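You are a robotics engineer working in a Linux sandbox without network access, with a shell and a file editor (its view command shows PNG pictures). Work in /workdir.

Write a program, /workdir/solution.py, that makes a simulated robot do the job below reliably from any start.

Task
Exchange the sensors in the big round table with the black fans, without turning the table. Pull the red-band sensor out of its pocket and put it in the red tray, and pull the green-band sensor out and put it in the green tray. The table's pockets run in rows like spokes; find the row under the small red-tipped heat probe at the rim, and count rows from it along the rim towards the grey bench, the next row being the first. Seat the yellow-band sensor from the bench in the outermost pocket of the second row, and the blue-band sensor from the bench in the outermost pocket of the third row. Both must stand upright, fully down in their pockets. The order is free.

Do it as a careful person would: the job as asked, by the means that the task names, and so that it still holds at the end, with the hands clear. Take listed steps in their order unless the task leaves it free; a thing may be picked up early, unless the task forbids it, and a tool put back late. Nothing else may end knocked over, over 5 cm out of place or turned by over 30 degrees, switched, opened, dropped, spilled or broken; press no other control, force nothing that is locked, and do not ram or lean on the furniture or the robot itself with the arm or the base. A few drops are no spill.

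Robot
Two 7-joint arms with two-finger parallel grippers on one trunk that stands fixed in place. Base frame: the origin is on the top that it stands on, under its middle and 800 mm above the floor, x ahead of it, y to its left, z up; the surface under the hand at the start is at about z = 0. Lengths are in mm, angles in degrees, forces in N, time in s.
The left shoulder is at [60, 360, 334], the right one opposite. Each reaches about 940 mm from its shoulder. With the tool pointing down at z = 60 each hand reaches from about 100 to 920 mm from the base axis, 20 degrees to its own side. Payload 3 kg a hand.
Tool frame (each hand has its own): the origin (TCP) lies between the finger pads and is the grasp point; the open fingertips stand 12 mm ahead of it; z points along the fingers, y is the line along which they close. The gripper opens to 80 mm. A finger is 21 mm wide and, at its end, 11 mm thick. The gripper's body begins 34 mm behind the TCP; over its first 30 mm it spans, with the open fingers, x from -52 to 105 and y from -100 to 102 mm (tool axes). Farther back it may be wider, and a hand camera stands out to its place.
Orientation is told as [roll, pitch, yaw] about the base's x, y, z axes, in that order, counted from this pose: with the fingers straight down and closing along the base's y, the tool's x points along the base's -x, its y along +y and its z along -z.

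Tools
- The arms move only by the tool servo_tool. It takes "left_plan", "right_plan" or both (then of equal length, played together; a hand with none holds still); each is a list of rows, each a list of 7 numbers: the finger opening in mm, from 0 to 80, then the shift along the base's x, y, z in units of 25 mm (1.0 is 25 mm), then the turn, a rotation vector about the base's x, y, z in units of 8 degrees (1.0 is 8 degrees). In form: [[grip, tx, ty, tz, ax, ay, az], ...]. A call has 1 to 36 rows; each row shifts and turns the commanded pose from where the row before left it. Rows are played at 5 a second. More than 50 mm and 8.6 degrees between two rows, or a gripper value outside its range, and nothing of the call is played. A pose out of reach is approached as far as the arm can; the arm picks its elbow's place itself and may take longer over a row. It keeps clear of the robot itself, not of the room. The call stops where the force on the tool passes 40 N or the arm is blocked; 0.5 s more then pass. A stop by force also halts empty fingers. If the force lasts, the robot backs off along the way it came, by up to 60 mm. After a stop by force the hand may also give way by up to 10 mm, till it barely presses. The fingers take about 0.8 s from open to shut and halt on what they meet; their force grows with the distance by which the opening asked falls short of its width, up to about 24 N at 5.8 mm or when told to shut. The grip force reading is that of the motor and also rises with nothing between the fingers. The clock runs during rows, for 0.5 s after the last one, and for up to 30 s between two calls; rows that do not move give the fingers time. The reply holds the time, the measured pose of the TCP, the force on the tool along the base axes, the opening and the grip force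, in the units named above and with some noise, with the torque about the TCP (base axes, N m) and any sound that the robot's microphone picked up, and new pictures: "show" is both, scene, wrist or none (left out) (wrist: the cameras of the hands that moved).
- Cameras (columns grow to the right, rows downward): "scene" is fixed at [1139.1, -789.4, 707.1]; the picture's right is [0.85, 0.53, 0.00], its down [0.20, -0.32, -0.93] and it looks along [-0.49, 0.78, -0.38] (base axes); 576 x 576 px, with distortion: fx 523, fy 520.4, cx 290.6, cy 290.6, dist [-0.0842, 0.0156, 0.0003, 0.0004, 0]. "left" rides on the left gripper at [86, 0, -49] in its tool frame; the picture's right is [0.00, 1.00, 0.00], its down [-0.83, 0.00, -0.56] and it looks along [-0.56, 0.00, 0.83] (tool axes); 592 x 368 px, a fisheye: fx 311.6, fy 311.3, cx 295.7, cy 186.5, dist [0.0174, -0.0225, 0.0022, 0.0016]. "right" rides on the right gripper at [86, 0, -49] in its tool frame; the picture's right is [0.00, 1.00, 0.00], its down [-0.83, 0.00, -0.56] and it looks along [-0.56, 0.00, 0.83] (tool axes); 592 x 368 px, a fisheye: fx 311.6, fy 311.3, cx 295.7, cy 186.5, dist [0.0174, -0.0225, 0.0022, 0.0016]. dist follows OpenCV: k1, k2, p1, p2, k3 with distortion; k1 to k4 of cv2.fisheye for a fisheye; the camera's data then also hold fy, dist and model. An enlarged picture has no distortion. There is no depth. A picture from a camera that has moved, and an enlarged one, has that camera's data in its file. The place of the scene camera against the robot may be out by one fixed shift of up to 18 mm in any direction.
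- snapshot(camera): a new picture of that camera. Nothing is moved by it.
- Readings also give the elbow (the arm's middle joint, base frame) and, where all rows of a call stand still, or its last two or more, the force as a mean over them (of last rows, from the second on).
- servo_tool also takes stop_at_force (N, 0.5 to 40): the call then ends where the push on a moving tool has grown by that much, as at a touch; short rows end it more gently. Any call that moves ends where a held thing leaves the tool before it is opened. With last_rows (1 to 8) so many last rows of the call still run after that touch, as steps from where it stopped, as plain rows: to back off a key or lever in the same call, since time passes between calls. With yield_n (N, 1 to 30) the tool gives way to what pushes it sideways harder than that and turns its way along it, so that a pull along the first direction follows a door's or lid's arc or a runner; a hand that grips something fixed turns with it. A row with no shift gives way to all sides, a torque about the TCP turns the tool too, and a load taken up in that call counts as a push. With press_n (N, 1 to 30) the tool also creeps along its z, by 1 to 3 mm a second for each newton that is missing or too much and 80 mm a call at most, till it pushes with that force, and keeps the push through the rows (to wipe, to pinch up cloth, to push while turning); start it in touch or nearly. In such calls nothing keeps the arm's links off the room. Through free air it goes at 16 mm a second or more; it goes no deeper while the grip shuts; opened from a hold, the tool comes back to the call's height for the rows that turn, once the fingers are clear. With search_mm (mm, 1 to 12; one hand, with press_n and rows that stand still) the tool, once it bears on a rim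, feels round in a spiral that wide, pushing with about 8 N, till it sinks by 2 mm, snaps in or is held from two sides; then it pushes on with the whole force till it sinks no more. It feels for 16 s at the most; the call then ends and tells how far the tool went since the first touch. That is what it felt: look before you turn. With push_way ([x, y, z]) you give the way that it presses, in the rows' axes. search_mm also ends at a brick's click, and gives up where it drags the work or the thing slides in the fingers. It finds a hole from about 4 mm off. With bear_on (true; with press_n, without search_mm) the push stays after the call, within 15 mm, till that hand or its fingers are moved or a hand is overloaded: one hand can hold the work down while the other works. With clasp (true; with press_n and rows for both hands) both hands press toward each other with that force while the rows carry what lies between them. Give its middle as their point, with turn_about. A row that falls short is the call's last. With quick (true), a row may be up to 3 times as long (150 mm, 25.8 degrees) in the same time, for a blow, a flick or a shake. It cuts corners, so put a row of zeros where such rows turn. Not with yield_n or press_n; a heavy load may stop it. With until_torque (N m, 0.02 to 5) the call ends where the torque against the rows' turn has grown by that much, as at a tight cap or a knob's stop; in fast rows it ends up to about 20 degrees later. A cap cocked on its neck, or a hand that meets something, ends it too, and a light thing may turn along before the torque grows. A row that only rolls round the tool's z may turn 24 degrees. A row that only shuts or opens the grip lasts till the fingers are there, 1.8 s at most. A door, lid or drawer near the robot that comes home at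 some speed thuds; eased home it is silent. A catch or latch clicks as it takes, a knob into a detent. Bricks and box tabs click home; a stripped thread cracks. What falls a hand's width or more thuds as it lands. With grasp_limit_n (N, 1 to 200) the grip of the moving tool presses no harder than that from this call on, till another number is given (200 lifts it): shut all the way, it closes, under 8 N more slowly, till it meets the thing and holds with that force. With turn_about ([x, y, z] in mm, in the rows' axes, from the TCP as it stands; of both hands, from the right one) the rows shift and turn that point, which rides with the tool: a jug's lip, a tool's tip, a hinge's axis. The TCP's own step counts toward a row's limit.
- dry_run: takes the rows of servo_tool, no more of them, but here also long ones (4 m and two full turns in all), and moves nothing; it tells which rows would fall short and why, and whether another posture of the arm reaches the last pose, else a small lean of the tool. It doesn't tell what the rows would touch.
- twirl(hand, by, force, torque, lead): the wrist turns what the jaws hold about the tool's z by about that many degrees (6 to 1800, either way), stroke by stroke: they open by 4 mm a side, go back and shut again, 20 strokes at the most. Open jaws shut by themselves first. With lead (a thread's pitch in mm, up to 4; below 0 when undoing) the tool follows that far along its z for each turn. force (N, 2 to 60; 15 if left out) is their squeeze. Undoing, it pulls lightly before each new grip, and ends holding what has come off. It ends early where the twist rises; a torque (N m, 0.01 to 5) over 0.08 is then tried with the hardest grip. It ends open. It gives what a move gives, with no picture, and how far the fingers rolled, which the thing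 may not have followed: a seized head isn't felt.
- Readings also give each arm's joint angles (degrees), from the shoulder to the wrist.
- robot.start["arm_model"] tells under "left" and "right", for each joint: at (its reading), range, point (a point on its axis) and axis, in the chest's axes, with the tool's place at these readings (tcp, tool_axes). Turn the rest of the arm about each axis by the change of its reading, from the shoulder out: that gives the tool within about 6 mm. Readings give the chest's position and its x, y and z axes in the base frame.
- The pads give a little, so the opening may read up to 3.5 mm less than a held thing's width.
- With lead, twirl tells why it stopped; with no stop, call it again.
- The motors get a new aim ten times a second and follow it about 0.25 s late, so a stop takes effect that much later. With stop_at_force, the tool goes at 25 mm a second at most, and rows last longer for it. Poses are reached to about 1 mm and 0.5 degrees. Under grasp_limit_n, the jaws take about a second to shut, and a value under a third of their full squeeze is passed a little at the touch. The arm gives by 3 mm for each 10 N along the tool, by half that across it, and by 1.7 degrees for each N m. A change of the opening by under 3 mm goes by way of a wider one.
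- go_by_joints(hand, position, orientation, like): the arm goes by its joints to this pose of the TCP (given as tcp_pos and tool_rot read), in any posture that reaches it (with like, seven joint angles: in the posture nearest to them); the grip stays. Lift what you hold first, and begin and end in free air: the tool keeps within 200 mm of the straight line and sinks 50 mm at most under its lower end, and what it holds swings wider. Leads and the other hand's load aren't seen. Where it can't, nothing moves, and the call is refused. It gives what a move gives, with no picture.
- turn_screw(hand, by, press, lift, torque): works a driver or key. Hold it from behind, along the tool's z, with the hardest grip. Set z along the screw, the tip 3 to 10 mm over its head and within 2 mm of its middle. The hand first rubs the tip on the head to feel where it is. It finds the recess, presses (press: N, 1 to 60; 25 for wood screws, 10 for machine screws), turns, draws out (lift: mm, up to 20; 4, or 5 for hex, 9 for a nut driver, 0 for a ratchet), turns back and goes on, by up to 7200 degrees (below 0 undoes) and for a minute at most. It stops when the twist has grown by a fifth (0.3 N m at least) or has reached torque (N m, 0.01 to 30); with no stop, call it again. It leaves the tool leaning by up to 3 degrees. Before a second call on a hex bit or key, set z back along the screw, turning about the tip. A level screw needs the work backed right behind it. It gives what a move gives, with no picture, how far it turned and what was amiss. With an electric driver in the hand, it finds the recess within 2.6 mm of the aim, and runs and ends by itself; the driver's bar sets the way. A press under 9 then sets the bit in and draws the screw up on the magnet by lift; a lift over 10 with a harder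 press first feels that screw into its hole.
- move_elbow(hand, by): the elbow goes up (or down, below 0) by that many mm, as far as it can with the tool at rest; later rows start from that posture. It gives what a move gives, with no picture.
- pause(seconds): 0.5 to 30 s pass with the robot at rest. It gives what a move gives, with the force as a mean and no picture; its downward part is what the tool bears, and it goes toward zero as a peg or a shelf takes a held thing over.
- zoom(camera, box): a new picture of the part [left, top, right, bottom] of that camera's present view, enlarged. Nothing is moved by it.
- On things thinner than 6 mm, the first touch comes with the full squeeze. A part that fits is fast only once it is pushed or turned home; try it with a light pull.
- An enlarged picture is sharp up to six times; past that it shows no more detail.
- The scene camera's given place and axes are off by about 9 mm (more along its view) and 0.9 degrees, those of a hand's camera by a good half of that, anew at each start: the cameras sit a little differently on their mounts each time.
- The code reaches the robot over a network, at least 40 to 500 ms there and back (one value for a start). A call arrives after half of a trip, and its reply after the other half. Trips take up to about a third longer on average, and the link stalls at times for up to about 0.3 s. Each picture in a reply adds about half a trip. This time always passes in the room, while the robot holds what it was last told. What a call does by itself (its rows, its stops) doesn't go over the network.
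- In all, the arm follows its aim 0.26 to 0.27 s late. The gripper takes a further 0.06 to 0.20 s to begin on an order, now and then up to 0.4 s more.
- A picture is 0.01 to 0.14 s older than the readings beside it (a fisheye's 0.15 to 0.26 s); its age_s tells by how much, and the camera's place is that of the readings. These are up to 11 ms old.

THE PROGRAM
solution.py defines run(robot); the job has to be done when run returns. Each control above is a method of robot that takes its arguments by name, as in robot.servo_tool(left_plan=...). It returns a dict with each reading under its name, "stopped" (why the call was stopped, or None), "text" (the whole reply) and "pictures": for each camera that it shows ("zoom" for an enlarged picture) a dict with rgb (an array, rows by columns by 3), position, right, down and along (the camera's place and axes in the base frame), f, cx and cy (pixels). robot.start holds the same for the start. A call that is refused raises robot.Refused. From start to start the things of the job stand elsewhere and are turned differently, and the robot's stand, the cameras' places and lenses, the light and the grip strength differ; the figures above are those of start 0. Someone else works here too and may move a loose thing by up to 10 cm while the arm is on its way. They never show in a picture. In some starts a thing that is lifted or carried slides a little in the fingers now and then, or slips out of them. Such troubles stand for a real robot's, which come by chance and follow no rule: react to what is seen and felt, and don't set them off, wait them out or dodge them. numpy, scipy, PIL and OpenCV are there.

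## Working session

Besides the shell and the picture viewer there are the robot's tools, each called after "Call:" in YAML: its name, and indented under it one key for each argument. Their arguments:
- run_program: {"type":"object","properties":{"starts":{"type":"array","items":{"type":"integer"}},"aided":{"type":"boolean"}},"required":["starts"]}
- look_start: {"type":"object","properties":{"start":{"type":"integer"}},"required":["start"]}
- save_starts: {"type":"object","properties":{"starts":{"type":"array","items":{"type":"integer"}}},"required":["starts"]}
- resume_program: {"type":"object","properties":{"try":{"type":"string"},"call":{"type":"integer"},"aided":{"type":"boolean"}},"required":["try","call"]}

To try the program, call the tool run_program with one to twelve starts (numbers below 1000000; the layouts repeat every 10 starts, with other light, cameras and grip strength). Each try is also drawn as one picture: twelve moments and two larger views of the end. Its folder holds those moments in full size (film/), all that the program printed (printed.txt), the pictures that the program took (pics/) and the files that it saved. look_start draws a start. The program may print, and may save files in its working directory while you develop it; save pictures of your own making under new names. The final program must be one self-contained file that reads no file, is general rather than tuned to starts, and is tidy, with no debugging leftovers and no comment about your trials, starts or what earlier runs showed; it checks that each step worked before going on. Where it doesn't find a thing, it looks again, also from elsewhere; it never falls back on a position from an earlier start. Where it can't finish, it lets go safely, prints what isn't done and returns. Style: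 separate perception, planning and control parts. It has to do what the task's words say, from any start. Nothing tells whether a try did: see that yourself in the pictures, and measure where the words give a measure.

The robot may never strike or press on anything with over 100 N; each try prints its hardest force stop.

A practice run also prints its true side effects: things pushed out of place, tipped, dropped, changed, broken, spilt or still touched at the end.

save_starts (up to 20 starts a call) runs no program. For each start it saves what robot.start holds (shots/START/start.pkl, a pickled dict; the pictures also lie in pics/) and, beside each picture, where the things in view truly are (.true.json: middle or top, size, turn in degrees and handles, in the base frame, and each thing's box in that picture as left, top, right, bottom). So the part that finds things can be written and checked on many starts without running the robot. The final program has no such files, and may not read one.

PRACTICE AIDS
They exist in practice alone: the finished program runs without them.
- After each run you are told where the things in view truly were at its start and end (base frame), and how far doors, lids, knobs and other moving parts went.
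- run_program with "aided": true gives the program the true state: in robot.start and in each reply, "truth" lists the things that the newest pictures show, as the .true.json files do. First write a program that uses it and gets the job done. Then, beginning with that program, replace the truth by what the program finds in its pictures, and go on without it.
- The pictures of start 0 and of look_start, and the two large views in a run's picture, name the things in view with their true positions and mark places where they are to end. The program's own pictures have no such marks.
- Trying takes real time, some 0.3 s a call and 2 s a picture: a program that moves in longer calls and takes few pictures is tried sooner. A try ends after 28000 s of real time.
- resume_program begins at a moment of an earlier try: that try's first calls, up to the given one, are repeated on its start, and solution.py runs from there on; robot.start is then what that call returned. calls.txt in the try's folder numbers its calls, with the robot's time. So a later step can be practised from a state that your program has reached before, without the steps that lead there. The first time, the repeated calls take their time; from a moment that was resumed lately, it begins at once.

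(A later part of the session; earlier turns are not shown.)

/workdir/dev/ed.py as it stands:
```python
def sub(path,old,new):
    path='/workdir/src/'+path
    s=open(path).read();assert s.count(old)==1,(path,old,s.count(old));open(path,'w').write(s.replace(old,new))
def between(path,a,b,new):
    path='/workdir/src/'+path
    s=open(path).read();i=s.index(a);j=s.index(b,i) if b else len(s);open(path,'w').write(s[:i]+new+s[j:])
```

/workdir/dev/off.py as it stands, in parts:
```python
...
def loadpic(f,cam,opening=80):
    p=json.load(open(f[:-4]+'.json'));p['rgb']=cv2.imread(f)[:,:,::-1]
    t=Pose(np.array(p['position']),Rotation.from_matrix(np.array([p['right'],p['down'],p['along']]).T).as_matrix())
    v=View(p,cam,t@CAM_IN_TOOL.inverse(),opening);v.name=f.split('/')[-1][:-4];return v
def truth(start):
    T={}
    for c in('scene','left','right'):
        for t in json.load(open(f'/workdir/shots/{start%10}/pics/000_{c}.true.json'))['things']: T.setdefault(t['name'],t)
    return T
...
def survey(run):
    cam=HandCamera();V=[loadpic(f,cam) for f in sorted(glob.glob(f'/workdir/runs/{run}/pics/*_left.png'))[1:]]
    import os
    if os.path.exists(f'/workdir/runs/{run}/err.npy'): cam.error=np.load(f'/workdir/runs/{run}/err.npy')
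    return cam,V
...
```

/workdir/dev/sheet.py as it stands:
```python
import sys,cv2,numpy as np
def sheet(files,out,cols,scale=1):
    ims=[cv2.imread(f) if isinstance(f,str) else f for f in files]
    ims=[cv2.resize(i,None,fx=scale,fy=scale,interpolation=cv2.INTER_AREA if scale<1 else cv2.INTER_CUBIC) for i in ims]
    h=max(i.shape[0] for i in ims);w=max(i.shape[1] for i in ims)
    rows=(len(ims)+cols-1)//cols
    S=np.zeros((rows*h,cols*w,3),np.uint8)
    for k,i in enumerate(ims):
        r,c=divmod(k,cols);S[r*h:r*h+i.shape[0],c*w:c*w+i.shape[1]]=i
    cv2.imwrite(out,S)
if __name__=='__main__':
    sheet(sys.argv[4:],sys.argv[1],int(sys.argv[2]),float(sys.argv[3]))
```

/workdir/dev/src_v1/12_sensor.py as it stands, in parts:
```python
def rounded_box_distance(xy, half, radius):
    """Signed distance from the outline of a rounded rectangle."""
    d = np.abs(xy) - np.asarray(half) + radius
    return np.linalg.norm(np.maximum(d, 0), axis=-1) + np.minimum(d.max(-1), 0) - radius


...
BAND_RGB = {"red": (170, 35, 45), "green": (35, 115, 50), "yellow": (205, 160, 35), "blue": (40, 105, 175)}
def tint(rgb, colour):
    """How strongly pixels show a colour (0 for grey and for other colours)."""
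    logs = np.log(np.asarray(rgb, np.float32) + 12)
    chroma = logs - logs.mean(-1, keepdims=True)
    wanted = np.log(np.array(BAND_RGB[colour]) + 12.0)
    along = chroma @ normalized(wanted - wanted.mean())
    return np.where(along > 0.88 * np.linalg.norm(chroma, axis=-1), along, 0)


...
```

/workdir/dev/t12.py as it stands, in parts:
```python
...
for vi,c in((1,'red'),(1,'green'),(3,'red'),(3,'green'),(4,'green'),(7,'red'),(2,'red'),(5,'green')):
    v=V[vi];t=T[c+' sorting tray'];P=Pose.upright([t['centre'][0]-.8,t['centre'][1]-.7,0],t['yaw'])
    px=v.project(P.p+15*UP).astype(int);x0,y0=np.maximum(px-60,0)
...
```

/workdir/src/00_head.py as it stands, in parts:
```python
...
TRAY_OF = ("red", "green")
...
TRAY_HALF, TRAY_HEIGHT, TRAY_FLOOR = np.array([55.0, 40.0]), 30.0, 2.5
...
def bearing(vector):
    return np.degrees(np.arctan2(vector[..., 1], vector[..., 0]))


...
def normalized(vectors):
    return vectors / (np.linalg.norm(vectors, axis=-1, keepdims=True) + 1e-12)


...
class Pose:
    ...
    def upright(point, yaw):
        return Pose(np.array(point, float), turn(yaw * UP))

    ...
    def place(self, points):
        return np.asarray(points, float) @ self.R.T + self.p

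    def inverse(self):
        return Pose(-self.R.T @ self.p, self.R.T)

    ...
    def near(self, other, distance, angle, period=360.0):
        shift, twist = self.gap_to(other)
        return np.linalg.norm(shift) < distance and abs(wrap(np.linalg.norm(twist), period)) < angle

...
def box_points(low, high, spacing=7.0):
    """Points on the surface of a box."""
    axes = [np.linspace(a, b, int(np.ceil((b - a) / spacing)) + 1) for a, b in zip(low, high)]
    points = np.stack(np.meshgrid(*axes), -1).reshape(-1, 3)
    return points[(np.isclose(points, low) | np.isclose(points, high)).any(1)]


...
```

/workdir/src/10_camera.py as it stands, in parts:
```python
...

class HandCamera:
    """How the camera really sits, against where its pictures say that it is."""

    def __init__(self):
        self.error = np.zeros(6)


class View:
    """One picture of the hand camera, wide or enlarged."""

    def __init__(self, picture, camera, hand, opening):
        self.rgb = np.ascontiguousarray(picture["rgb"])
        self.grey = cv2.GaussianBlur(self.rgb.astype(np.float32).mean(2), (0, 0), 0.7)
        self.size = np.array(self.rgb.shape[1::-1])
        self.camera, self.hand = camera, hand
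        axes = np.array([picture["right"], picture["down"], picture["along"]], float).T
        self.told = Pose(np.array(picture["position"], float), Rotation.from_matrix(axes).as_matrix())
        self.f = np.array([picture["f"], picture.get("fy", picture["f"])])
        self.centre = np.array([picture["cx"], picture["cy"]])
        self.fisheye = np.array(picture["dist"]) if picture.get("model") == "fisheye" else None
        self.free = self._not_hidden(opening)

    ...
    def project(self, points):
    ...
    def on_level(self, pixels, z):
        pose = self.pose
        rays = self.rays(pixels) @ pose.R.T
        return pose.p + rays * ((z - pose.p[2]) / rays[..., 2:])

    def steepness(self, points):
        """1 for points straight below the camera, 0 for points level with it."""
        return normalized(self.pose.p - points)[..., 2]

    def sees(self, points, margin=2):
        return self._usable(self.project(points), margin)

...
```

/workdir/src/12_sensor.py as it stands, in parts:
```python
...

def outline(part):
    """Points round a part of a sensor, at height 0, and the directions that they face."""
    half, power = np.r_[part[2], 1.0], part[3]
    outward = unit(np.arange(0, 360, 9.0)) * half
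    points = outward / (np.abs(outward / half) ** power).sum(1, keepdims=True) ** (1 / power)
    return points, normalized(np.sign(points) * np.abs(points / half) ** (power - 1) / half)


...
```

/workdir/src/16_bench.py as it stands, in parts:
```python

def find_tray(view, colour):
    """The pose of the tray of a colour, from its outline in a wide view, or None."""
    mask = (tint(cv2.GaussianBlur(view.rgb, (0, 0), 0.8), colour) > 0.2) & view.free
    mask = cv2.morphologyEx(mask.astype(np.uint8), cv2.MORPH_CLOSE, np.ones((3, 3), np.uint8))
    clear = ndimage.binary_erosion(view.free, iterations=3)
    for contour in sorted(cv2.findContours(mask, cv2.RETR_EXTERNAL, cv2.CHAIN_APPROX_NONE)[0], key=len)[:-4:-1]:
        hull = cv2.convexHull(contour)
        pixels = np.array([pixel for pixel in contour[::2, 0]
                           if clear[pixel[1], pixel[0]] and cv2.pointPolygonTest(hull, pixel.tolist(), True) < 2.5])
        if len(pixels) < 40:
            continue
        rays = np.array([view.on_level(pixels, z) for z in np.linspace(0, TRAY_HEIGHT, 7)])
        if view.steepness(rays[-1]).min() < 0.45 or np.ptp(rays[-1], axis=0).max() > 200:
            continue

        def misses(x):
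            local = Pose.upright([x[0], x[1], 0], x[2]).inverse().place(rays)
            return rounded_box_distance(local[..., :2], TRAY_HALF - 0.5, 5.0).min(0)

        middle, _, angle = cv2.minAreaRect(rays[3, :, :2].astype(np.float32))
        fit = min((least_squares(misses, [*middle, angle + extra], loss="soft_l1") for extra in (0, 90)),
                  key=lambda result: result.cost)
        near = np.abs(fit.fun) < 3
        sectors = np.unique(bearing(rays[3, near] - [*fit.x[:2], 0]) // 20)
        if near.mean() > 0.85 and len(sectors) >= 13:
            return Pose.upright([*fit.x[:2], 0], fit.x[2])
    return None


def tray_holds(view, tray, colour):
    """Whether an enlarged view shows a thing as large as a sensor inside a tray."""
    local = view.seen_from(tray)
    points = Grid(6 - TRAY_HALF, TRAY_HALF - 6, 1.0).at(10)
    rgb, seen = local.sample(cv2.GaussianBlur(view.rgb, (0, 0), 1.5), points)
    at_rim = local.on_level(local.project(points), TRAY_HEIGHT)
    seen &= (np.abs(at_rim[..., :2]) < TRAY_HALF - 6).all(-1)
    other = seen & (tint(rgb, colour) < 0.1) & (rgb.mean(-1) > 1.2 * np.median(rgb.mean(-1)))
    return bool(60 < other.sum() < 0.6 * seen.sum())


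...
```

View /workdir/dev/a.png

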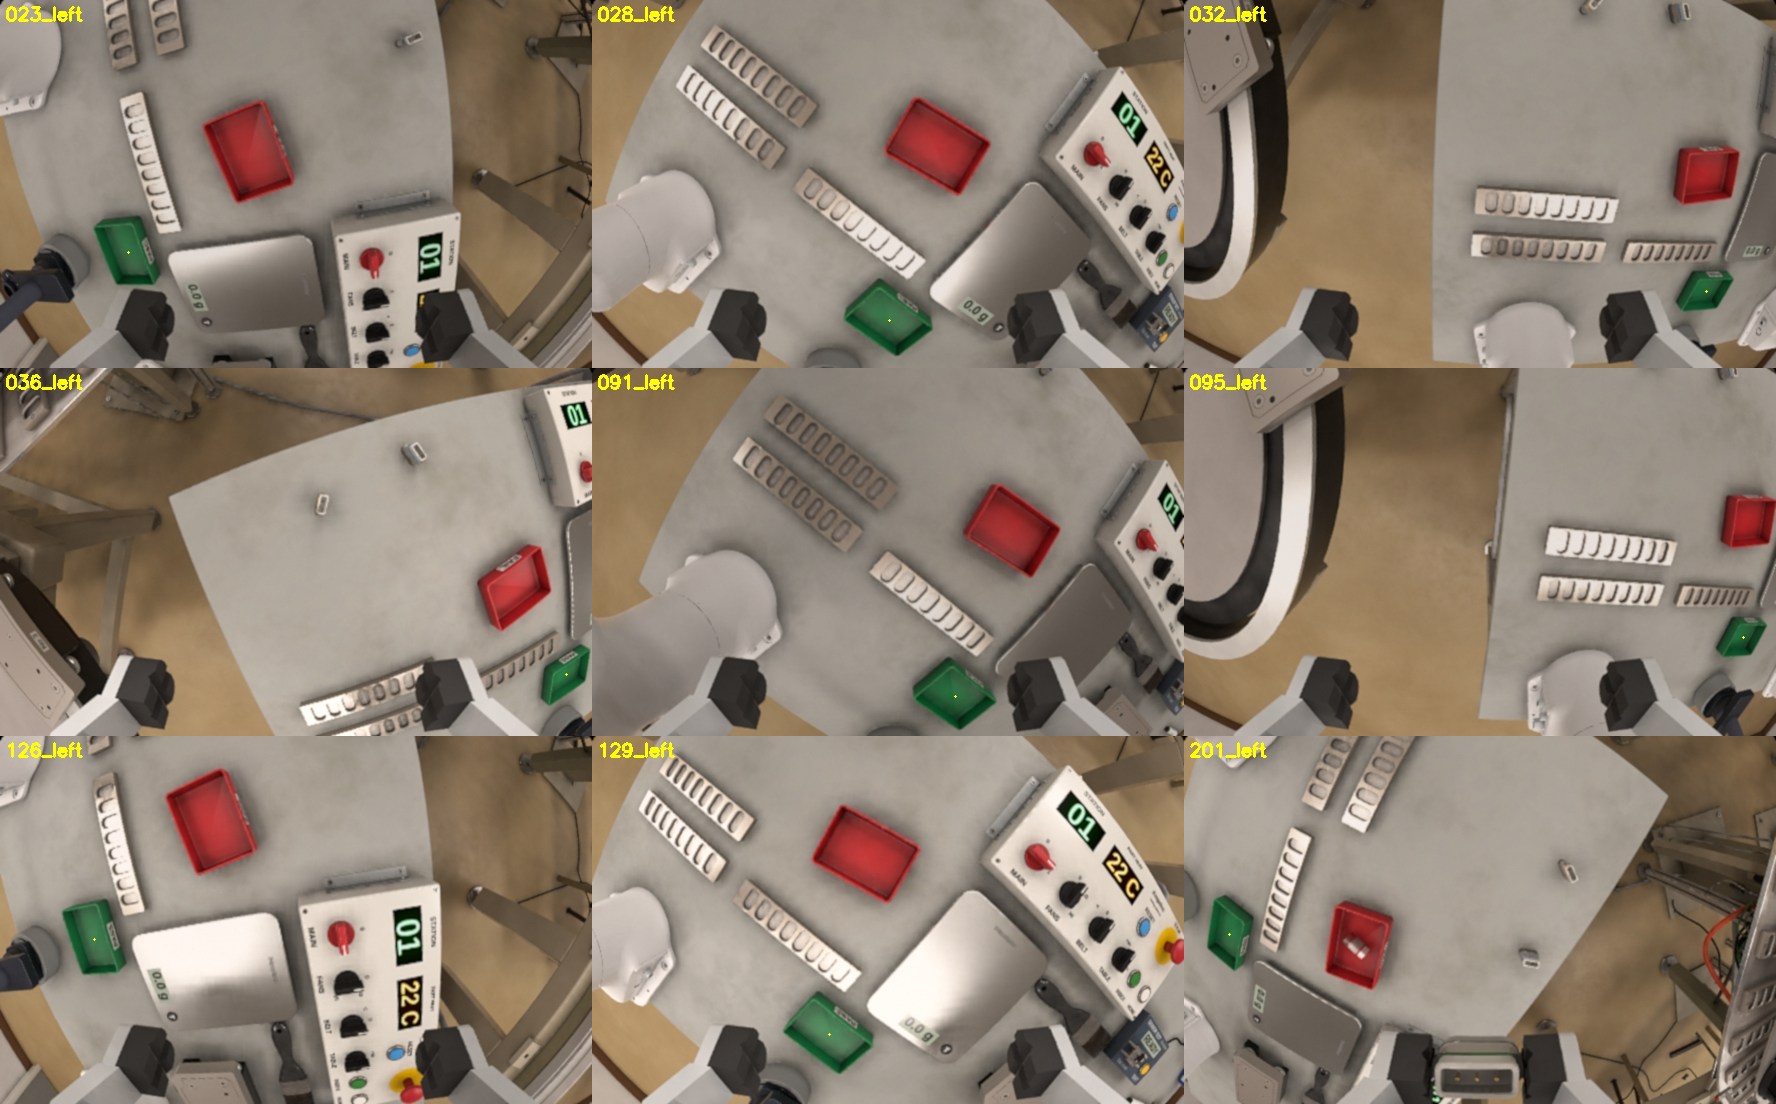

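```bash
cd /workdir; cat > dev/t41.py <<'E'
exec(open('/workdir/dev/off.py').read())
cam,V=survey(sys.argv[1])
T=np.array([157.,7,15])
ims=[]
for v in V:
    if v.name[:3] in('023','028','091','129'):
        m=tint(cv2.GaussianBlur(v.rgb,(0,0),0.8),'green')
        x,y=v.project(T).astype(int)
        c=np.s_[max(y-60,0):y+60,x-60:x+60]
        print(v.name,v.rgb[y,x],v.rgb[y-30,x+3],v.rgb[y-50,x-50],m[y,x])
        a=np.zeros((120,240,3),np.uint8);h=v.rgb[c].shape[0]
        a[:h,:120]=v.rgb[c][:,:,::-1];a[:h,120:]=((m[c]>0.2)*200+55*v.free[c])[...,None]
        ims.append(a)
sheet(ims,'/workdir/dev/a.png',2,3)
E
OMP_NUM_THREADS=1 python dev/t41.py 016_start61
```

```text
023_left [ 52 109  68] [41 91 56] [159 151 142] 0.45560551117408826
028_left [ 63 119  77] [41 71 47] [166 157 147] 0.4079536923174922
091_left [ 46 106  64] [46 74 49] [157 150 139] 0.5103608498271704
129_left [ 84 137  95] [38 78 48] [187 178 167] 0.32366894018522463
```

View /workdir/dev/a.png

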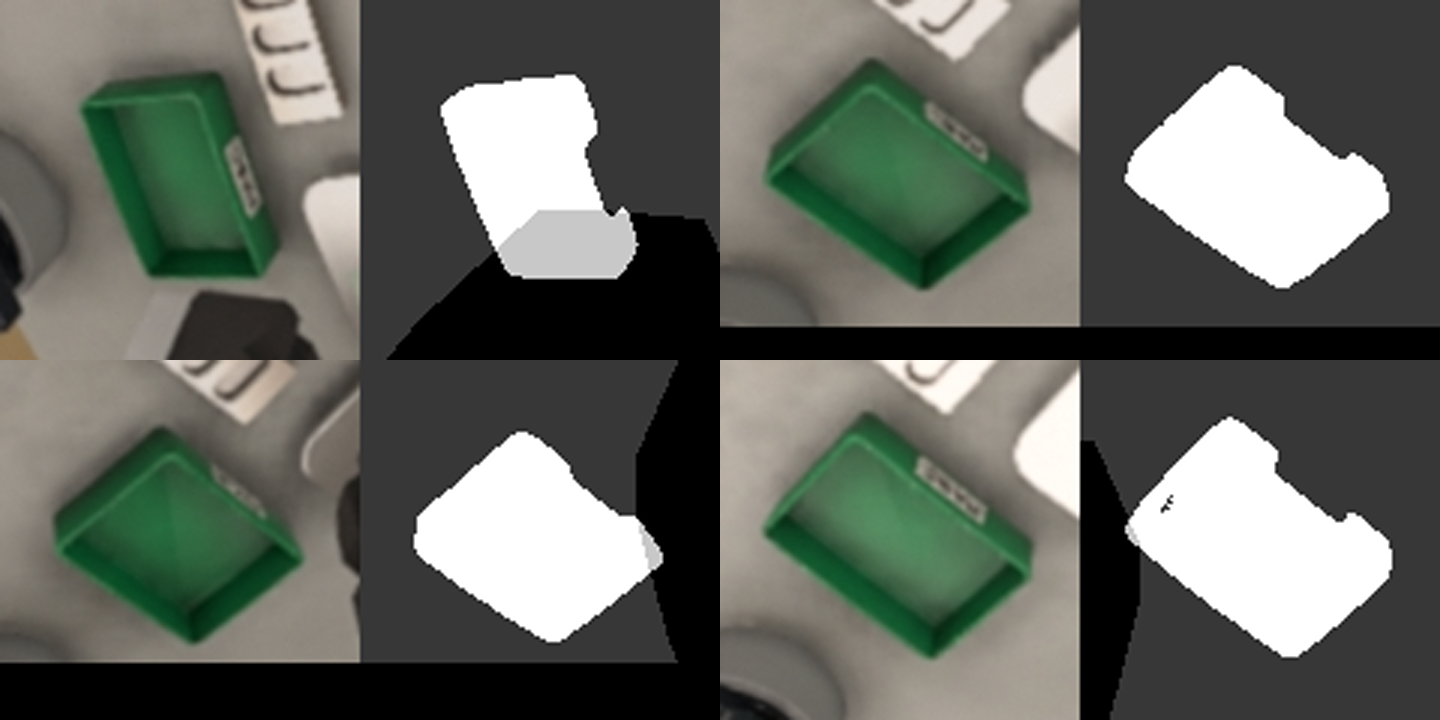

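```bash
cd /workdir; cat > dev/t42.py <<'E'
src=open('/workdir/dev/off.py').read()
exec(src)
import inspect
s=open('/workdir/src/16_bench.py').read()
s=s[s.index('def find_tray'):s.index('def tray_holds')].replace("        if near.mean() >","        print(view.name,colour,fit.x,near.mean().round(2),len(sectors),len(pixels),np.percentile(fit.fun,[5,25,50,75,95]))\n        if near.mean() >")
exec(s)
cam,V=survey(sys.argv[1])
for v in V[:26]:
    for c in TRAY_OF: find_tray(v,c)
E
OMP_NUM_THREADS=1 python dev/t42.py 016_start61
```

```text
005_left red [387.9  122.29  99.92] 1.0 13 85 [-0.93 -0.2   0.21  0.77  1.33]
011_left red [387.82 123.   100.18] 1.0 18 136 [-0.16  0.49  0.92  1.37  1.94]
019_left red [387.51 124.04 100.23] 1.0 12 58 [-1.99 -0.94 -0.19  0.45  1.26]
019_left red [911.06 471.3   55.15] 0.53 9 53 [-8.86 -3.4   0.23  2.34  4.19]
023_left red [387.61 124.84 100.2 ] 1.0 18 141 [-0.4   0.4   1.    1.43  1.93]
023_left green [156.72   5.    87.61] 0.78 9 58 [-9.67 -2.26 -0.8  -0.11  2.11]
028_left red [388.78 125.3   99.94] 1.0 18 133 [0.71 1.13 1.43 1.77 2.13]
028_left green [157.46   9.51  89.08] 0.7 14 86 [-4.81 -3.24 -2.12 -1.08 -0.18]
028_left green [569.25 -75.62 -22.93] 0.23 4 44 [-20.85 -11.42   0.02   5.65  13.09]
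032_left red [389.21 123.95 100.57] 1.0 17 97 [-1.55 -0.54  0.05  0.62  1.27]
032_left green [156.12  13.51  93.12] 0.64 8 44 [-12.51  -4.8   -2.36   0.01   0.68]
036_left red [389.27 123.48 100.06] 1.0 17 98 [-1.29 -0.4   0.15  0.57  1.05]
036_left green [157.66   6.13  83.82] 0.41 11 64 [-7.96 -6.26 -3.91 -1.83  0.24]
042_left red [389.15 123.92 100.52] 1.0 16 97 [-0.39  0.24  0.55  1.11  1.65]
066_left red [989.31 379.63 141.84] 0.39 3 41 [-8.27 -4.19  0.18  3.04  7.19]
071_left red [387.47 121.61 100.76] 1.0 17 97 [-0.75 -0.2   0.4   1.04  1.66]
077_left red [387.78 123.41 100.42] 1.0 18 149 [0.17 0.72 1.12 1.52 1.98]
083_left red [899.88 483.03 141.17] 0.49 7 47 [-7.7  -1.98  0.11  3.28  7.01]
087_left red [388.13 124.34 100.57] 1.0 18 133 [-0.7   0.24  0.81  1.37  1.95]
091_left red [388.75 124.48  99.96] 1.0 18 121 [-0.48  0.28  1.15  1.83  2.39]
091_left green [157.33   6.69  88.78] 0.74 11 69 [-5.87 -3.07 -1.44 -0.6   0.47]
095_left red [388.4  124.06 100.45] 1.0 17 76 [-1.69 -0.65  0.07  0.81  1.56]
095_left green [157.38   7.21  84.88] 0.35 9 57 [-10.3   -6.83  -4.61  -2.51   0.18]
099_left red [389.37 123.29 100.48] 1.0 17 93 [-1.44 -0.47  0.2   0.67  1.41]
105_left red [389.57 124.6  100.41] 1.0 13 83 [-0.61  0.24  0.75  1.34  1.73]
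111_left red [388.11 122.24 -79.62] 1.0 11 62 [-1.12 -0.17  0.13  0.52  0.93]
116_left red [388.31 123.97  99.97] 1.0 12 81 [-0.86 -0.2   0.1   0.49  0.93]
116_left red [562.76 -42.97 134.9 ] 0.42 3 43 [-24.13 -12.88   0.35   2.72   3.88]
116_left red [ 649.63 -337.38  191.49] 0.12 2 41 [-28.06 -15.52  -1.03   5.16  12.14]
121_left red [387.69 123.56 100.39] 1.0 10 56 [-1.4  -0.47  0.02  0.52  1.01]
121_left red [918.3  445.36  65.51] 0.55 9 55 [-9.81 -3.16 -0.01  2.74  6.08]
126_left red [387.48 124.44 100.15] 1.0 18 135 [-0.56  0.51  1.06  1.53  1.99]
126_left green [157.     8.16  88.17] 0.68 14 92 [-5.13 -3.42 -2.16 -1.12 -0.11]
129_left red [388.95 124.59  99.97] 1.0 18 137 [0.6  1.22 1.51 1.8  2.14]
129_left green [156.78   9.27  89.3 ] 0.77 14 79 [-4.72 -2.77 -1.4  -0.74 -0.12]
134_left red [389.23 124.09 100.3 ] 1.0 17 110 [-1.29 -0.54  0.07  0.62  1.27]
```

Call:
save_starts:
  starts: [1000,1001,1002,1003,1004,1005,1006,1007,1008,1009,1010,1011,1012,1013,1014,1015,1016,1017,1018,1019]

```text
shots/1000: start.pkl, pics/000_scene.true.json, pics/000_right.true.json, pics/000_left.true.json
shots/1001: start.pkl, pics/000_scene.true.json, pics/000_right.true.json, pics/000_left.true.json
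shots/1002: start.pkl, pics/000_scene.true.json, pics/000_right.true.json, pics/000_left.true.json
shots/1003: start.pkl, pics/000_scene.true.json, pics/000_right.true.json, pics/000_left.true.json
shots/1004: start.pkl, pics/000_scene.true.json, pics/000_right.true.json, pics/000_left.true.json
shots/1005: start.pkl, pics/000_scene.true.json, pics/000_right.true.json, pics/000_left.true.json
shots/1006: start.pkl, pics/000_scene.true.json, pics/000_right.true.json, pics/000_left.true.json
shots/1007: start.pkl, pics/000_scene.true.json, pics/000_right.true.json, pics/000_left.true.json
shots/1008: start.pkl, pics/000_scene.true.json, pics/000_right.true.json, pics/000_left.true.json
shots/1009: start.pkl, pics/000_scene.true.json, pics/000_right.true.json, pics/000_left.true.json
shots/1010: start.pkl, pics/000_scene.true.json, pics/000_right.true.json, pics/000_left.true.json
shots/1011: start.pkl, pics/000_scene.true.json, pics/000_right.true.json, pics/000_left.true.json
shots/1012: start.pkl, pics/000_scene.true.json, pics/000_right.true.json, pics/000_left.true.json
shots/1013: start.pkl, pics/000_scene.true.json, pics/000_right.true.json, pics/000_left.true.json
shots/1014: start.pkl, pics/000_scene.true.json, pics/000_right.true.json, pics/000_left.true.json
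shots/1015: start.pkl, pics/000_scene.true.json, pics/000_right.true.json, pics/000_left.true.json
shots/1016: start.pkl, pics/000_scene.true.json, pics/000_right.true.json, pics/000_left.true.json
shots/1017: start.pkl, pics/000_scene.true.json, pics/000_right.true.json, pics/000_left.true.json
shots/1018: start.pkl, pics/000_scene.true.json, pics/000_right.true.json, pics/000_left.true.json
shots/1019: start.pkl, pics/000_scene.true.json, pics/000_right.true.json, pics/000_left.true.json
```

Call:
save_starts:
  starts: [1020,1021,1022,1023,1024,1025,1026,1027,1028,1029,1030,1031,1032,1033,1034,1035,1036,1037,1038,1039]

```text
shots/1020: start.pkl, pics/000_scene.true.json, pics/000_right.true.json, pics/000_left.true.json
shots/1021: start.pkl, pics/000_scene.true.json, pics/000_right.true.json, pics/000_left.true.json
shots/1022: start.pkl, pics/000_scene.true.json, pics/000_right.true.json, pics/000_left.true.json
shots/1023: start.pkl, pics/000_scene.true.json, pics/000_right.true.json, pics/000_left.true.json
shots/1024: start.pkl, pics/000_scene.true.json, pics/000_right.true.json, pics/000_left.true.json
shots/1025: start.pkl, pics/000_scene.true.json, pics/000_right.true.json, pics/000_left.true.json
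shots/1026: start.pkl, pics/000_scene.true.json, pics/000_right.true.json, pics/000_left.true.json
shots/1027: start.pkl, pics/000_scene.true.json, pics/000_right.true.json, pics/000_left.true.json
shots/1028: start.pkl, pics/000_scene.true.json, pics/000_right.true.json, pics/000_left.true.json
shots/1029: start.pkl, pics/000_scene.true.json, pics/000_right.true.json, pics/000_left.true.json
shots/1030: start.pkl, pics/000_scene.true.json, pics/000_right.true.json, pics/000_left.true.json
shots/1031: start.pkl, pics/000_scene.true.json, pics/000_right.true.json, pics/000_left.true.json
shots/1032: start.pkl, pics/000_scene.true.json, pics/000_right.true.json, pics/000_left.true.json
shots/1033: start.pkl, pics/000_scene.true.json, pics/000_right.true.json, pics/000_left.true.json
shots/1034: start.pkl, pics/000_scene.true.json, pics/000_right.true.json, pics/000_left.true.json
shots/1035: start.pkl, pics/000_scene.true.json, pics/000_right.true.json, pics/000_left.true.json
shots/1036: start.pkl, pics/000_scene.true.json, pics/000_right.true.json, pics/000_left.true.json
shots/1037: start.pkl, pics/000_scene.true.json, pics/000_right.true.json, pics/000_left.true.json
shots/1038: start.pkl, pics/000_scene.true.json, pics/000_right.true.json, pics/000_left.true.json
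shots/1039: start.pkl, pics/000_scene.true.json, pics/000_right.true.json, pics/000_left.true.json
```

```bash
cd /workdir; cat > dev/t43.py <<'E'
exec(open('/workdir/dev/off.py').read())
def cast(rgb):
    logs=np.log(rgb.reshape(-1,3)[::7].astype(np.float32)+12);ch=logs-logs.mean(1,keepdims=True);ch=ch[(logs.min(1)>4.4)&(logs.max(1)<5.55)]
    c=np.zeros(3)
    for r in(.2,.12,.06): c=np.median(ch[np.linalg.norm(ch-c,axis=1)<r],0)
    return c
if __name__=='__main__':
  for s in range(1000,1040):
    o=[]
    for h in('left','right'):
        v=loadpic(f'/workdir/shots/{s}/pics/000_{h}.png',HandCamera());o.append((cast(v.rgb).round(2),int(np.median(v.grey))))
    print(s,*o)
  cam,V=survey('016_start61')
  print(np.array([cast(v.rgb) for v in V[:14]]))
E
OMP_NUM_THREADS=1 python dev/t43.py
```

```text
1000 (array([ 0.02,  0.01, -0.03], dtype=float32), 121) (array([ 0.04,  0.  , -0.04], dtype=float32), 102)
1001 (array([ 0.03,  0.  , -0.03], dtype=float32), 126) (array([ 0.01,  0.01, -0.02], dtype=float32), 145)
1002 (array([ 0.04,  0.  , -0.04], dtype=float32), 109) (array([ 0.02,  0.02, -0.04], dtype=float32), 105)
1003 (array([-0.01,  0.02, -0.01], dtype=float32), 110) (array([ 0.05,  0.01, -0.05], dtype=float32), 112)
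1004 (array([ 0.08,  0.01, -0.09], dtype=float32), 130) (array([ 0.05,  0.02, -0.07], dtype=float32), 141)
1005 (array([ 0.01,  0.01, -0.02], dtype=float32), 114) (array([ 0.03, -0.  , -0.03], dtype=float32), 138)
1006 (array([ 0.02,  0.  , -0.03], dtype=float32), 109) (array([ 0.02,  0.01, -0.02], dtype=float32), 115)
1007 (array([ 0.03, -0.  , -0.03], dtype=float32), 116) (array([ 0.12, -0.02, -0.1 ], dtype=float32), 109)
1008 (array([ 0.05, -0.  , -0.05], dtype=float32), 112) (array([ 0.03,  0.01, -0.04], dtype=float32), 129)
1009 (array([ 0.07,  0.01, -0.08], dtype=float32), 105) (array([ 0.06,  0.01, -0.07], dtype=float32), 105)
1010 (array([ 0.07,  0.01, -0.08], dtype=float32), 98) (array([ 0.07,  0.01, -0.08], dtype=float32), 94)
1011 (array([ 0.02, -0.01, -0.01], dtype=float32), 116) (array([ 0.02,  0.01, -0.03], dtype=float32), 82)
1012 (array([-0.01, -0.01,  0.01], dtype=float32), 120) (array([ 0.03,  0.  , -0.03], dtype=float32), 125)
1013 (array([ 0.02,  0.  , -0.03], dtype=float32), 110) (array([ 0.05,  0.  , -0.05], dtype=float32), 128)
1014 (array([ 0.01,  0.  , -0.02], dtype=float32), 131) (array([ 0.03,  0.  , -0.03], dtype=float32), 139)
1015 (array([ 0.07,  0.01, -0.09], dtype=float32), 92) (array([ 0.06,  0.01, -0.08], dtype=float32), 85)
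1016 (array([ 0.02, -0.  , -0.02], dtype=float32), 130) (array([ 0.07, -0.01, -0.06], dtype=float32), 125)
1017 (array([-0.01, -0.02,  0.03], dtype=float32), 122) (array([ 0.02,  0.01, -0.03], dtype=float32), 122)
1018 (array([-0.02,  0.01,  0.01], dtype=float32), 123) (array([-0.03,  0.  ,  0.03], dtype=float32), 118)
1019 (array([ 0.03,  0.02, -0.05], dtype=float32), 96) (array([ 0.01,  0.01, -0.02], dtype=float32), 101)
1020 (array([ 0.02, -0.01, -0.01], dtype=float32), 135) (array([ 0.02, -0.  , -0.02], dtype=float32), 142)
1021 (array([-0.  , -0.01,  0.01], dtype=float32), 128) (array([ 0.01, -0.01,  0.  ], dtype=float32), 142)
1022 (array([-0.02,  0.  ,  0.02], dtype=float32), 96) (array([ 0.02,  0.01, -0.03], dtype=float32), 118)
1023 (array([-0.06,  0.02,  0.04], dtype=float32), 107) (array([-0.  ,  0.01, -0.01], dtype=float32), 120)
1024 (array([ 0.01,  0.  , -0.02], dtype=float32), 113) (array([ 0.,  0., -0.], dtype=float32), 126)
1025 (array([ 0.02,  0.  , -0.03], dtype=float32), 107) (array([ 0.03,  0.  , -0.03], dtype=float32), 122)
1026 (array([ 0.02, -0.01, -0.02], dtype=float32), 94) (array([-0.01,  0.  ,  0.01], dtype=float32), 108)
1027 (array([ 0.11, -0.02, -0.09], dtype=float32), 143) (array([ 0.07, -0.01, -0.06], dtype=float32), 154)
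1028 (array([ 0.04, -0.  , -0.04], dtype=float32), 90) (array([ 0.01, -0.01, -0.01], dtype=float32), 100)
1029 (array([ 0.03,  0.01, -0.05], dtype=float32), 119) (array([ 0.02,  0.01, -0.03], dtype=float32), 103)
1030 (array([ 0.04,  0.01, -0.06], dtype=float32), 106) (array([ 0.05,  0.01, -0.06], dtype=float32), 102)
1031 (array([ 0.05,  0.02, -0.07], dtype=float32), 121) (array([ 0.06,  0.02, -0.07], dtype=float32), 124)
1032 (array([ 0.05, -0.  , -0.05], dtype=float32), 95) (array([ 0.07, -0.  , -0.06], dtype=float32), 94)
1033 (array([-0.01,  0.01, -0.  ], dtype=float32), 127) (array([-0.1 ,  0.03,  0.07], dtype=float32), 127)
1034 (array([ 0.05,  0.  , -0.05], dtype=float32), 116) (array([ 0.  ,  0.01, -0.01], dtype=float32), 120)
1035 (array([ 0.02, -0.  , -0.02], dtype=float32), 121) (array([ 0.03,  0.  , -0.04], dtype=float32), 123)
1036 (array([ 0.04,  0.02, -0.06], dtype=float32), 100) (array([ 0.06,  0.  , -0.06], dtype=float32), 122)
1037 (array([ 0.04,  0.01, -0.05], dtype=float32), 112) (array([-0.  ,  0.01, -0.01], dtype=float32), 153)
1038 (array([ 0.05,  0.01, -0.07], dtype=float32), 113) (array([ 0.02,  0.02, -0.05], dtype=float32), 127)
1039 (array([ 0.02, -0.01, -0.02], dtype=float32), 107) (array([ 0.01, -0.01, -0.  ], dtype=float32), 116)
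[[ 0.06  0.   -0.06]
 [ 0.06  0.   -0.06]
 [ 0.05  0.   -0.06]
 [ 0.06  0.   -0.06]
 [ 0.06  0.   -0.06]
 [ 0.06  0.   -0.06]
 [ 0.06  0.   -0.06]
 [ 0.06  0.   -0.06]
 [ 0.07 -0.   -0.07]
 [ 0.07 -0.   -0.07]
 [ 0.08 -0.   -0.08]
 [ 0.07 -0.   -0.07]
 [ 0.06  0.   -0.06]
 [ 0.06  0.   -0.06]]
```

```bash
cd /workdir; cp -r src dev/src_v2; cat > dev/e7.py <<'E'
exec(open('/workdir/dev/ed.py').read())
between('10_camera.py','class HandCamera:','class View:','''class HandCamera:
    """How the camera really sits, against where its pictures say that it is, and its colour cast."""

    def __init__(self, rgb):
        self.error = np.zeros(6)
        lit = chroma(rgb[(rgb.min(2) > 70) & (rgb.max(2) < 245)])
        cast = np.zeros(3)
        for spread in (0.2, 0.12, 0.06):
            cast = np.median(np.vstack([cast, lit[np.linalg.norm(lit - cast, axis=1) < spread]]), 0)
        self.gains = np.exp(-1.1 * cast)


''')
sub('10_camera.py','''class HandCamera:''','''def chroma(rgb):
    """Colours without their brightness."""
    logs = np.log(np.asarray(rgb, np.float32) + 12)
    return logs - logs.mean(-1, keepdims=True)


class HandCamera:''')
sub('10_camera.py','self.rgb = np.ascontiguousarray(picture["rgb"])','self.rgb = np.ascontiguousarray(np.minimum(picture["rgb"] * camera.gains + 0.5, 255), np.uint8)')
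between('12_sensor.py','    logs = np.log(np.asarray(rgb, np.float32) + 12)','def outline','''    shown = chroma(rgb)
    along = shown @ normalized(chroma(BAND_RGB[colour]))
    return np.where(along > 0.88 * np.linalg.norm(shown, axis=-1), along, 0)


''')
sub('30_control.py','HandCamera()','HandCamera(robot.start["pictures"][side]["rgb"])')
between('16_bench.py','def find_tray','def tray_holds','''def find_tray(view, colour):
    """The pose of the tray of a colour, from its outline in a wide view, or None."""
    mask = (tint(cv2.GaussianBlur(view.rgb, (0, 0), 0.8), colour) > 0.17) & view.free
    mask = ndimage.binary_closing(mask)
    clear = ndimage.binary_erosion(view.free, iterations=3)
    contours = cv2.findContours(mask.astype(np.uint8), cv2.RETR_EXTERNAL, cv2.CHAIN_APPROX_NONE)[0]
    for contour in sorted(contours, key=cv2.contourArea, reverse=True)[:3]:
        hull = cv2.fillConvexPoly(np.zeros(mask.shape, np.uint8), cv2.convexHull(contour), 1) > 0
        pixels = np.argwhere(hull & ~ndimage.binary_erosion(hull) & clear)[::2, ::-1]
        if len(pixels) < 40 or mask[hull & view.free].mean() < 0.6:
            continue
        rays = np.array([view.on_level(pixels, z) for z in np.linspace(0, TRAY_HEIGHT, 7)])
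        if view.steepness(rays[-1]).min() < 0.45 or np.ptp(rays[-1], axis=0).max() > 200:
            continue

        def misses(x):
            """For a place, a yaw, and a margin by which blur has widened the outline."""
            local = Pose.upright([x[0], x[1], 0], x[2]).inverse().place(rays)
            return rounded_box_distance(local[..., :2], TRAY_HALF, 5.0).min(0) - x[3]

        middle, _, angle = cv2.minAreaRect(rays[3, :, :2].astype(np.float32))
        fit = min((least_squares(misses, [*middle, angle + extra, 0], loss="soft_l1") for extra in (0, 90)),
                  key=lambda result: result.cost)
        near = np.abs(fit.fun) < 3
        sectors = np.unique(bearing(rays[3, near] - [*fit.x[:2], 0]) // 20)
        if near.mean() > 0.8 and len(sectors) >= 13 and abs(fit.x[3]) < 4:
            return Pose.upright([*fit.x[:2], 0], fit.x[2])
    return None


''')
E
python dev/e7.py
python - <<'E'
s=open('/workdir/dev/off.py').read()
s=s.replace("cam=HandCamera();V=","cam=HandCamera(cv2.imread(f'/workdir/runs/{run}/pics/000_left.png')[:,:,::-1]);V=")
open('/workdir/dev/off.py','w').write(s)
E
ls runs/016_start61/pics | head -3
cat > dev/t44.py <<'E'
exec(open('/workdir/dev/off.py').read())
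s=open('/workdir/src/16_bench.py').read()
s=s[s.index('def find_tray'):s.index('def tray_holds')].replace("        if near.mean() >","        INFO.append((fit.x,near.mean().round(2),len(sectors)))\n        if near.mean() >")
exec(s)
def test(v,T,tag):
    global INFO
    for c in TRAY_OF:
        INFO=[];t=T[c+' sorting tray'];p=np.array(t['middle']);r=find_tray(v,c)
        tp=Pose.upright([*p[:2],0],t['turn'] if 'turn' in t else 0)
        vis=v.sees(tp.place(box_points([-55,-40,0],[55,40,30],10))).mean()
        if r or (vis>0.6 and v.steepness(p)>0.5):
            e=r and (r.p-p)[:2]
            R.append((bool(r),vis,np.linalg.norm(e) if r else np.nan))
            if not r or np.linalg.norm(e)>lim: print(tag,c,'vis',vis.round(2),'st',v.steepness(p).round(2),e,INFO[-1:] if r else INFO[:1])
R=[];lim=14
print(truth(1)['red sorting tray'])
for st in range(1000,1040):
    for h in('left','right'):
        f=f'/workdir/shots/{st}/pics/000_{h}.png';test(loadpic(f,HandCamera(cv2.imread(f)[:,:,::-1])),truth(st),f'{st}{h}')
print(len(R),np.nanmean(R,0));R=[];lim=3.5
for run in sys.argv[1:]:
    cam,V=survey(run)
    for v in V: test(v,truth(int(run.split('start')[1])),run+v.name)
print(len(R),np.nanmean(R,0))
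E
OMP_NUM_THREADS=1 python dev/t44.py 016_start61
```

```text
000_left.json
000_left.png
000_right.json
{'name': 'red sorting tray', 'centre': [389.0, 123.0, 15.0], 'size': [110.0, 80.0, 30.0], 'yaw': 100.0, 'tilt': 0, 'foot_top_z': [0.0, 30.0], 'box': [222, 359, 269, 386]}Traceback (most recent call last):
  File "/workdir/dev/t44.py", line 19, in <module>
    f=f'/workdir/shots/{st}/pics/000_{h}.png';test(loadpic(f,HandCamera(cv2.imread(f)[:,:,::-1])),truth(st),f'{st}{h}')
                                              ~~~~^^^^^^^^^^^^^^^^^^^^^^^^^^^^^^^^^^^^^^^^^^^^^^^^^^^^^^^^^^^^^^^^^^^^^
  File "/workdir/dev/t44.py", line 8, in test
    INFO=[];t=T[c+' sorting tray'];p=np.array(t['middle']);r=find_tray(v,c)
                                              ~^^^^^^^^^^
KeyError: 'middle'
```

```bash
cd /workdir; sed -i "s/t\['middle'\]/t['centre']/; s/t\['turn'\] if 'turn' in t else 0/t['yaw']/" dev/t44.py; OMP_NUM_THREADS=1 python dev/t44.py 016_start61 | cut -c1-200
```

```text
{'name': 'red sorting tray', 'centre': [389.0, 123.0, 15.0], 'size': [110.0, 80.0, 30.0], 'yaw': 100.0, 'tilt': 0, 'foot_top_z': [0.0, 30.0], 'box': [222, 359, 269, 386]}
1000left red vis 1.0 st 0.62 None [(array([551.48,  69.09,  43.32,   4.25]), np.float64(0.66), 14)]
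1000right red vis 0.9 st 0.99 None [(array([550.55,  70.78,  38.82,   5.56]), np.float64(0.72), 12)]
1002left green vis 1.0 st 0.74 [ -6.34 -15.48] [(array([338.66,  19.52,  89.57,   1.49]), np.float64(0.99), 16)]
1006left green vis 1.0 st 0.93 None [(array([426.62, 178.46, 129.72,  -1.93]), np.float64(0.99), 12)]
1008left green vis 0.78 st 0.84 None [(array([285.99, 192.1 ,  93.06,   0.33]), np.float64(1.0), 10)]
1014left green vis 0.67 st 0.86 None [(array([369.34, 198.36,   8.  ,   5.98]), np.float64(1.0), 8)]
1014right red vis 0.89 st 0.96 None [(array([520.41, 112.52,  47.17,  -0.68]), np.float64(1.0), 11)]
1016left green vis 1.0 st 0.93 None [(array([422.5 , 177.86, 128.14,   0.13]), np.float64(0.99), 10)]
1017left red vis 1.0 st 0.74 None [(array([546.08, 139.97,  31.49,   0.07]), np.float64(0.99), 12)]
1022left red vis 1.0 st 0.8 [-12.99   7.25] [(array([554.01, 119.25, 133.66,  -1.36]), np.float64(0.93), 13)]
1022left green vis 0.76 st 0.8 None [(array([311.28,  38.79, 179.77,  12.69]), np.float64(1.0), 8)]
1023right red vis 0.93 st 0.94 None [(array([443.11, 216.24,  13.84,   1.05]), np.float64(1.0), 11)]
1025left green vis 0.72 st 0.73 None [(array([391.83, -18.01, 148.6 ,  -1.54]), np.float64(0.99), 10)]
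1026left green vis 0.99 st 0.82 None [(array([426.57, 184.24, 128.72,  -0.63]), np.float64(1.0), 10)]
1028left red vis 1.0 st 0.76 [-10.27 -13.13] [(array([478.73, 145.87, 135.64,   0.92]), np.float64(0.99), 15)]
1028right red vis 0.65 st 0.95 None [(array([482.  , 160.1 , 134.61,   0.58]), np.float64(1.0), 10)]
1031left red vis 0.8 st 0.76 None [(array([379.27, 123.24, 100.21,   0.64]), np.float64(1.0), 11)]
1033right red vis 0.96 st 0.95 None [(array([441.52, 200.26,  14.27,  -0.56]), np.float64(1.0), 12)]
1036left green vis 1.0 st 0.91 None [(array([428.76, 183.76, 128.28,  -0.44]), np.float64(0.98), 12)]
1036right red vis 0.94 st 0.62 [ -1.26 -18.55] [(array([477.74,  -1.55,  52.51,  -1.65]), np.float64(0.97), 13)]
1037left red vis 1.0 st 0.75 None [(array([550.64, 113.71, 213.51,   2.46]), np.float64(0.95), 12)]
92 [0.82 0.97 6.84]
016_start61019_left red vis 0.83 st 0.65 None [(array([387.81, 124.59,  99.88,  -0.74]), np.float64(0.98), 12)]
016_start61023_left green vis 0.69 st 0.72 None [(array([155.06,  13.92,  76.18,  -6.8 ]), np.float64(0.93), 10)]
016_start61032_left green vis 0.85 st 0.54 None [(array([157.21,   9.75,  88.  ,  -2.53]), np.float64(1.0), 11)]
016_start61095_left green vis 1.0 st 0.51 [-0.74  4.  ] [(array([156.26,  11.  ,  87.39,  -2.54]), np.float64(0.95), 15)]
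016_start61111_left red vis 0.66 st 0.84 None [(array([384.79, 124.77, 100.31,   2.92]), np.float64(1.0), 8)]
016_start61116_left red vis 0.91 st 0.89 None [(array([389.14, 123.55,  99.96,  -0.58]), np.float64(1.0), 10)]
016_start61139_left red vis 0.64 st 0.78 None [(array([390.13, 123.72,  99.72,  -0.33]), np.float64(1.0), 11)]
016_start61191_left red vis 0.89 st 0.72 None [(array([415.05, 167.76, 112.99, -35.17]), np.float64(0.94), 18)]
016_start61198_left red vis 1.0 st 0.8 None [(array([389.18, 133.85, 110.83,  -3.57]), np.float64(0.48), 10)]
016_start61204_left red vis 0.91 st 0.79 None [(array([393.18, 128.14,  96.45,  -3.1 ]), np.float64(0.78), 14)]
016_start61214_left red vis 0.83 st 0.66 None []
016_start61217_left green vis 0.68 st 0.72 None [(array([154.09,  13.34,  76.52,  -6.66]), np.float64(0.89), 11)]
016_start61221_left green vis 1.0 st 0.8 None [(array([632.27, -81.32,  87.48, -25.17]), np.float64(1.0), 10)]
016_start61224_left green vis 0.84 st 0.54 None [(array([156.  , -15.35,   9.46, -13.48]), np.float64(0.4), 8)]
016_start61230_left red vis 0.96 st 0.85 None [(array([513.24, -36.19,  56.  , -24.56]), np.float64(0.84), 9)]
60 [0.77 0.95 1.25]
```

```bash
cd /workdir; python dev/sheet.py dev/a.png 3 0.8 shots/1000/pics/000_left.png shots/1000/pics/000_right.png shots/1006/pics/000_left.png shots/1017/pics/000_left.png shots/1037/pics/000_left.png runs/016_start61/pics/221_left.png
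```

```text
(no output)
```

View /workdir/dev/a.png

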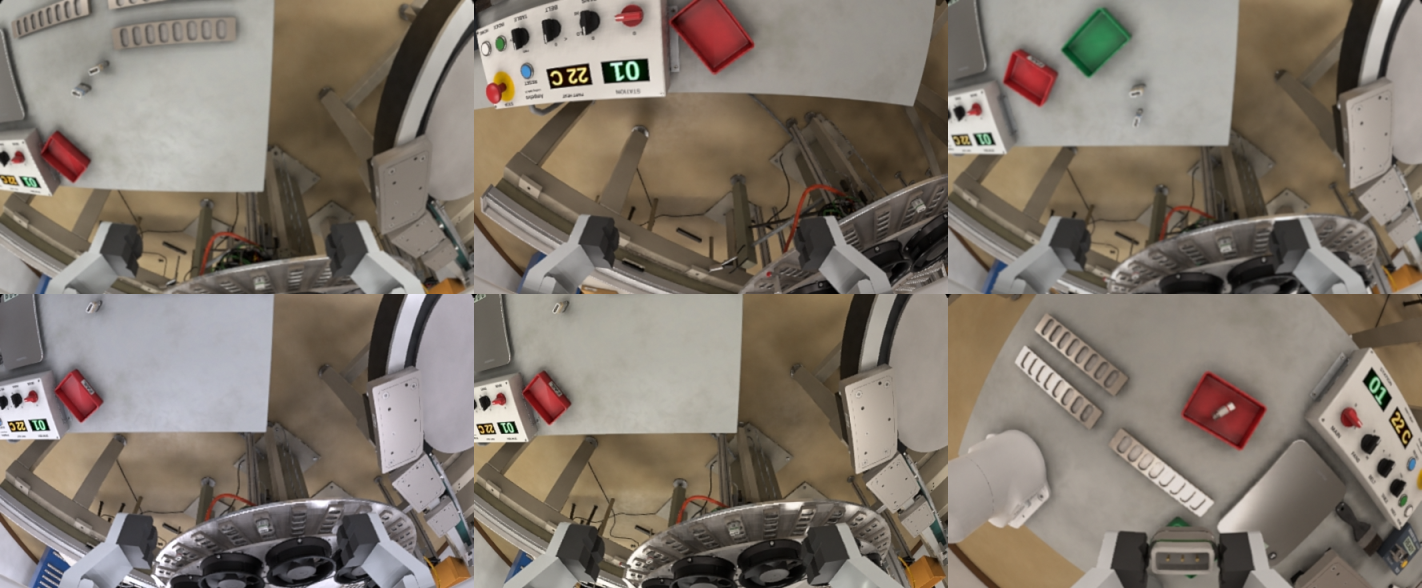

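```bash
cd /workdir; python - <<'E'
exec(open('/workdir/dev/ed.py').read())
sub('16_bench.py','& clear)[::2, ::-1]','& clear)[:, ::-1]')
sub('16_bench.py','len(pixels) < 40','len(pixels) < 70')
E
OMP_NUM_THREADS=1 python dev/t44.py 016_start61 | cut -c1-200
```

```text
{'name': 'red sorting tray', 'centre': [389.0, 123.0, 15.0], 'size': [110.0, 80.0, 30.0], 'yaw': 100.0, 'tilt': 0, 'foot_top_z': [0.0, 30.0], 'box': [222, 359, 269, 386]}
1000left red vis 1.0 st 0.62 None [(array([550.9 ,  67.85,  40.33,   4.2 ]), np.float64(0.61), 16)]
1000right red vis 0.9 st 0.99 None [(array([552.49,  69.17,  43.06,   5.96]), np.float64(0.53), 11)]
1002left green vis 1.0 st 0.74 [ -6.27 -15.38] [(array([338.73,  19.62,  89.58,   1.46]), np.float64(0.99), 18)]
1008left green vis 0.78 st 0.84 None [(array([286.98, 190.95,  92.97,  -0.71]), np.float64(0.98), 12)]
1020left red vis 1.0 st 0.74 [ -2.87 -13.89] [(array([548.13,  65.11,  39.59,   2.41]), np.float64(0.92), 18)]
1022left red vis 1.0 st 0.8 [-11.75   7.93] [(array([555.25, 119.93, 132.77,  -0.73]), np.float64(0.98), 18)]
1022left green vis 0.76 st 0.8 None [(array([310.11,  39.93, 179.86,  13.89]), np.float64(1.0), 9)]
1028left red vis 1.0 st 0.76 [ -9.97 -12.87] [(array([479.03, 146.13, 135.12,   1.01]), np.float64(0.99), 18)]
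1028right red vis 0.65 st 0.95 None [(array([481.73, 160.04, 135.09,   0.69]), np.float64(1.0), 11)]
1031left red vis 0.8 st 0.76 None [(array([380.02, 122.28, 100.22,  -0.14]), np.float64(0.98), 12)]
1036right red vis 0.94 st 0.62 [ -0.04 -17.3 ] [(array([478.96,  -0.3 ,  51.66,  -2.16]), np.float64(0.96), 18)]
1037left red vis 1.0 st 0.75 [  4.19 -18.69] [(array([551.19, 114.31,  32.35,   2.86]), np.float64(0.95), 18)]
92 [0.93 0.97 6.96]
016_start61019_left red vis 0.83 st 0.65 None [(array([387.89, 124.52, 100.15,  -0.71]), np.float64(0.99), 12)]
016_start61023_left green vis 0.69 st 0.72 None [(array([153.31,   9.21,  84.38,  -3.11]), np.float64(0.9), 11)]
016_start61111_left red vis 0.66 st 0.84 None [(array([388.2 , 122.34, 100.1 ,  -0.21]), np.float64(1.0), 12)]
016_start61139_left red vis 0.64 st 0.78 None [(array([390.15, 123.52,  99.65,  -0.42]), np.float64(1.0), 12)]
016_start61191_left red vis 0.89 st 0.72 None [(array([415.06, 168.61, 112.55, -34.75]), np.float64(0.87), 18)]
016_start61198_left red vis 1.0 st 0.8 None [(array([388.07, 133.55, 108.97,  -4.54]), np.float64(0.45), 13)]
016_start61204_left red vis 0.91 st 0.79 None [(array([393.38, 127.43,  95.6 ,  -2.8 ]), np.float64(0.77), 14)]
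016_start61214_left red vis 0.83 st 0.66 None []
016_start61217_left green vis 0.68 st 0.72 None [(array([152.53,   8.76,  84.49,  -2.96]), np.float64(0.88), 11)]
016_start61221_left green vis 1.0 st 0.8 None [(array([624.83, -74.79,  82.77, -31.5 ]), np.float64(0.79), 16)]
016_start61230_left red vis 0.96 st 0.85 None [(array([509.26, -57.51, 107.64, -29.46]), np.float64(0.69), 12)]
60 [0.82 0.95 1.26]
```

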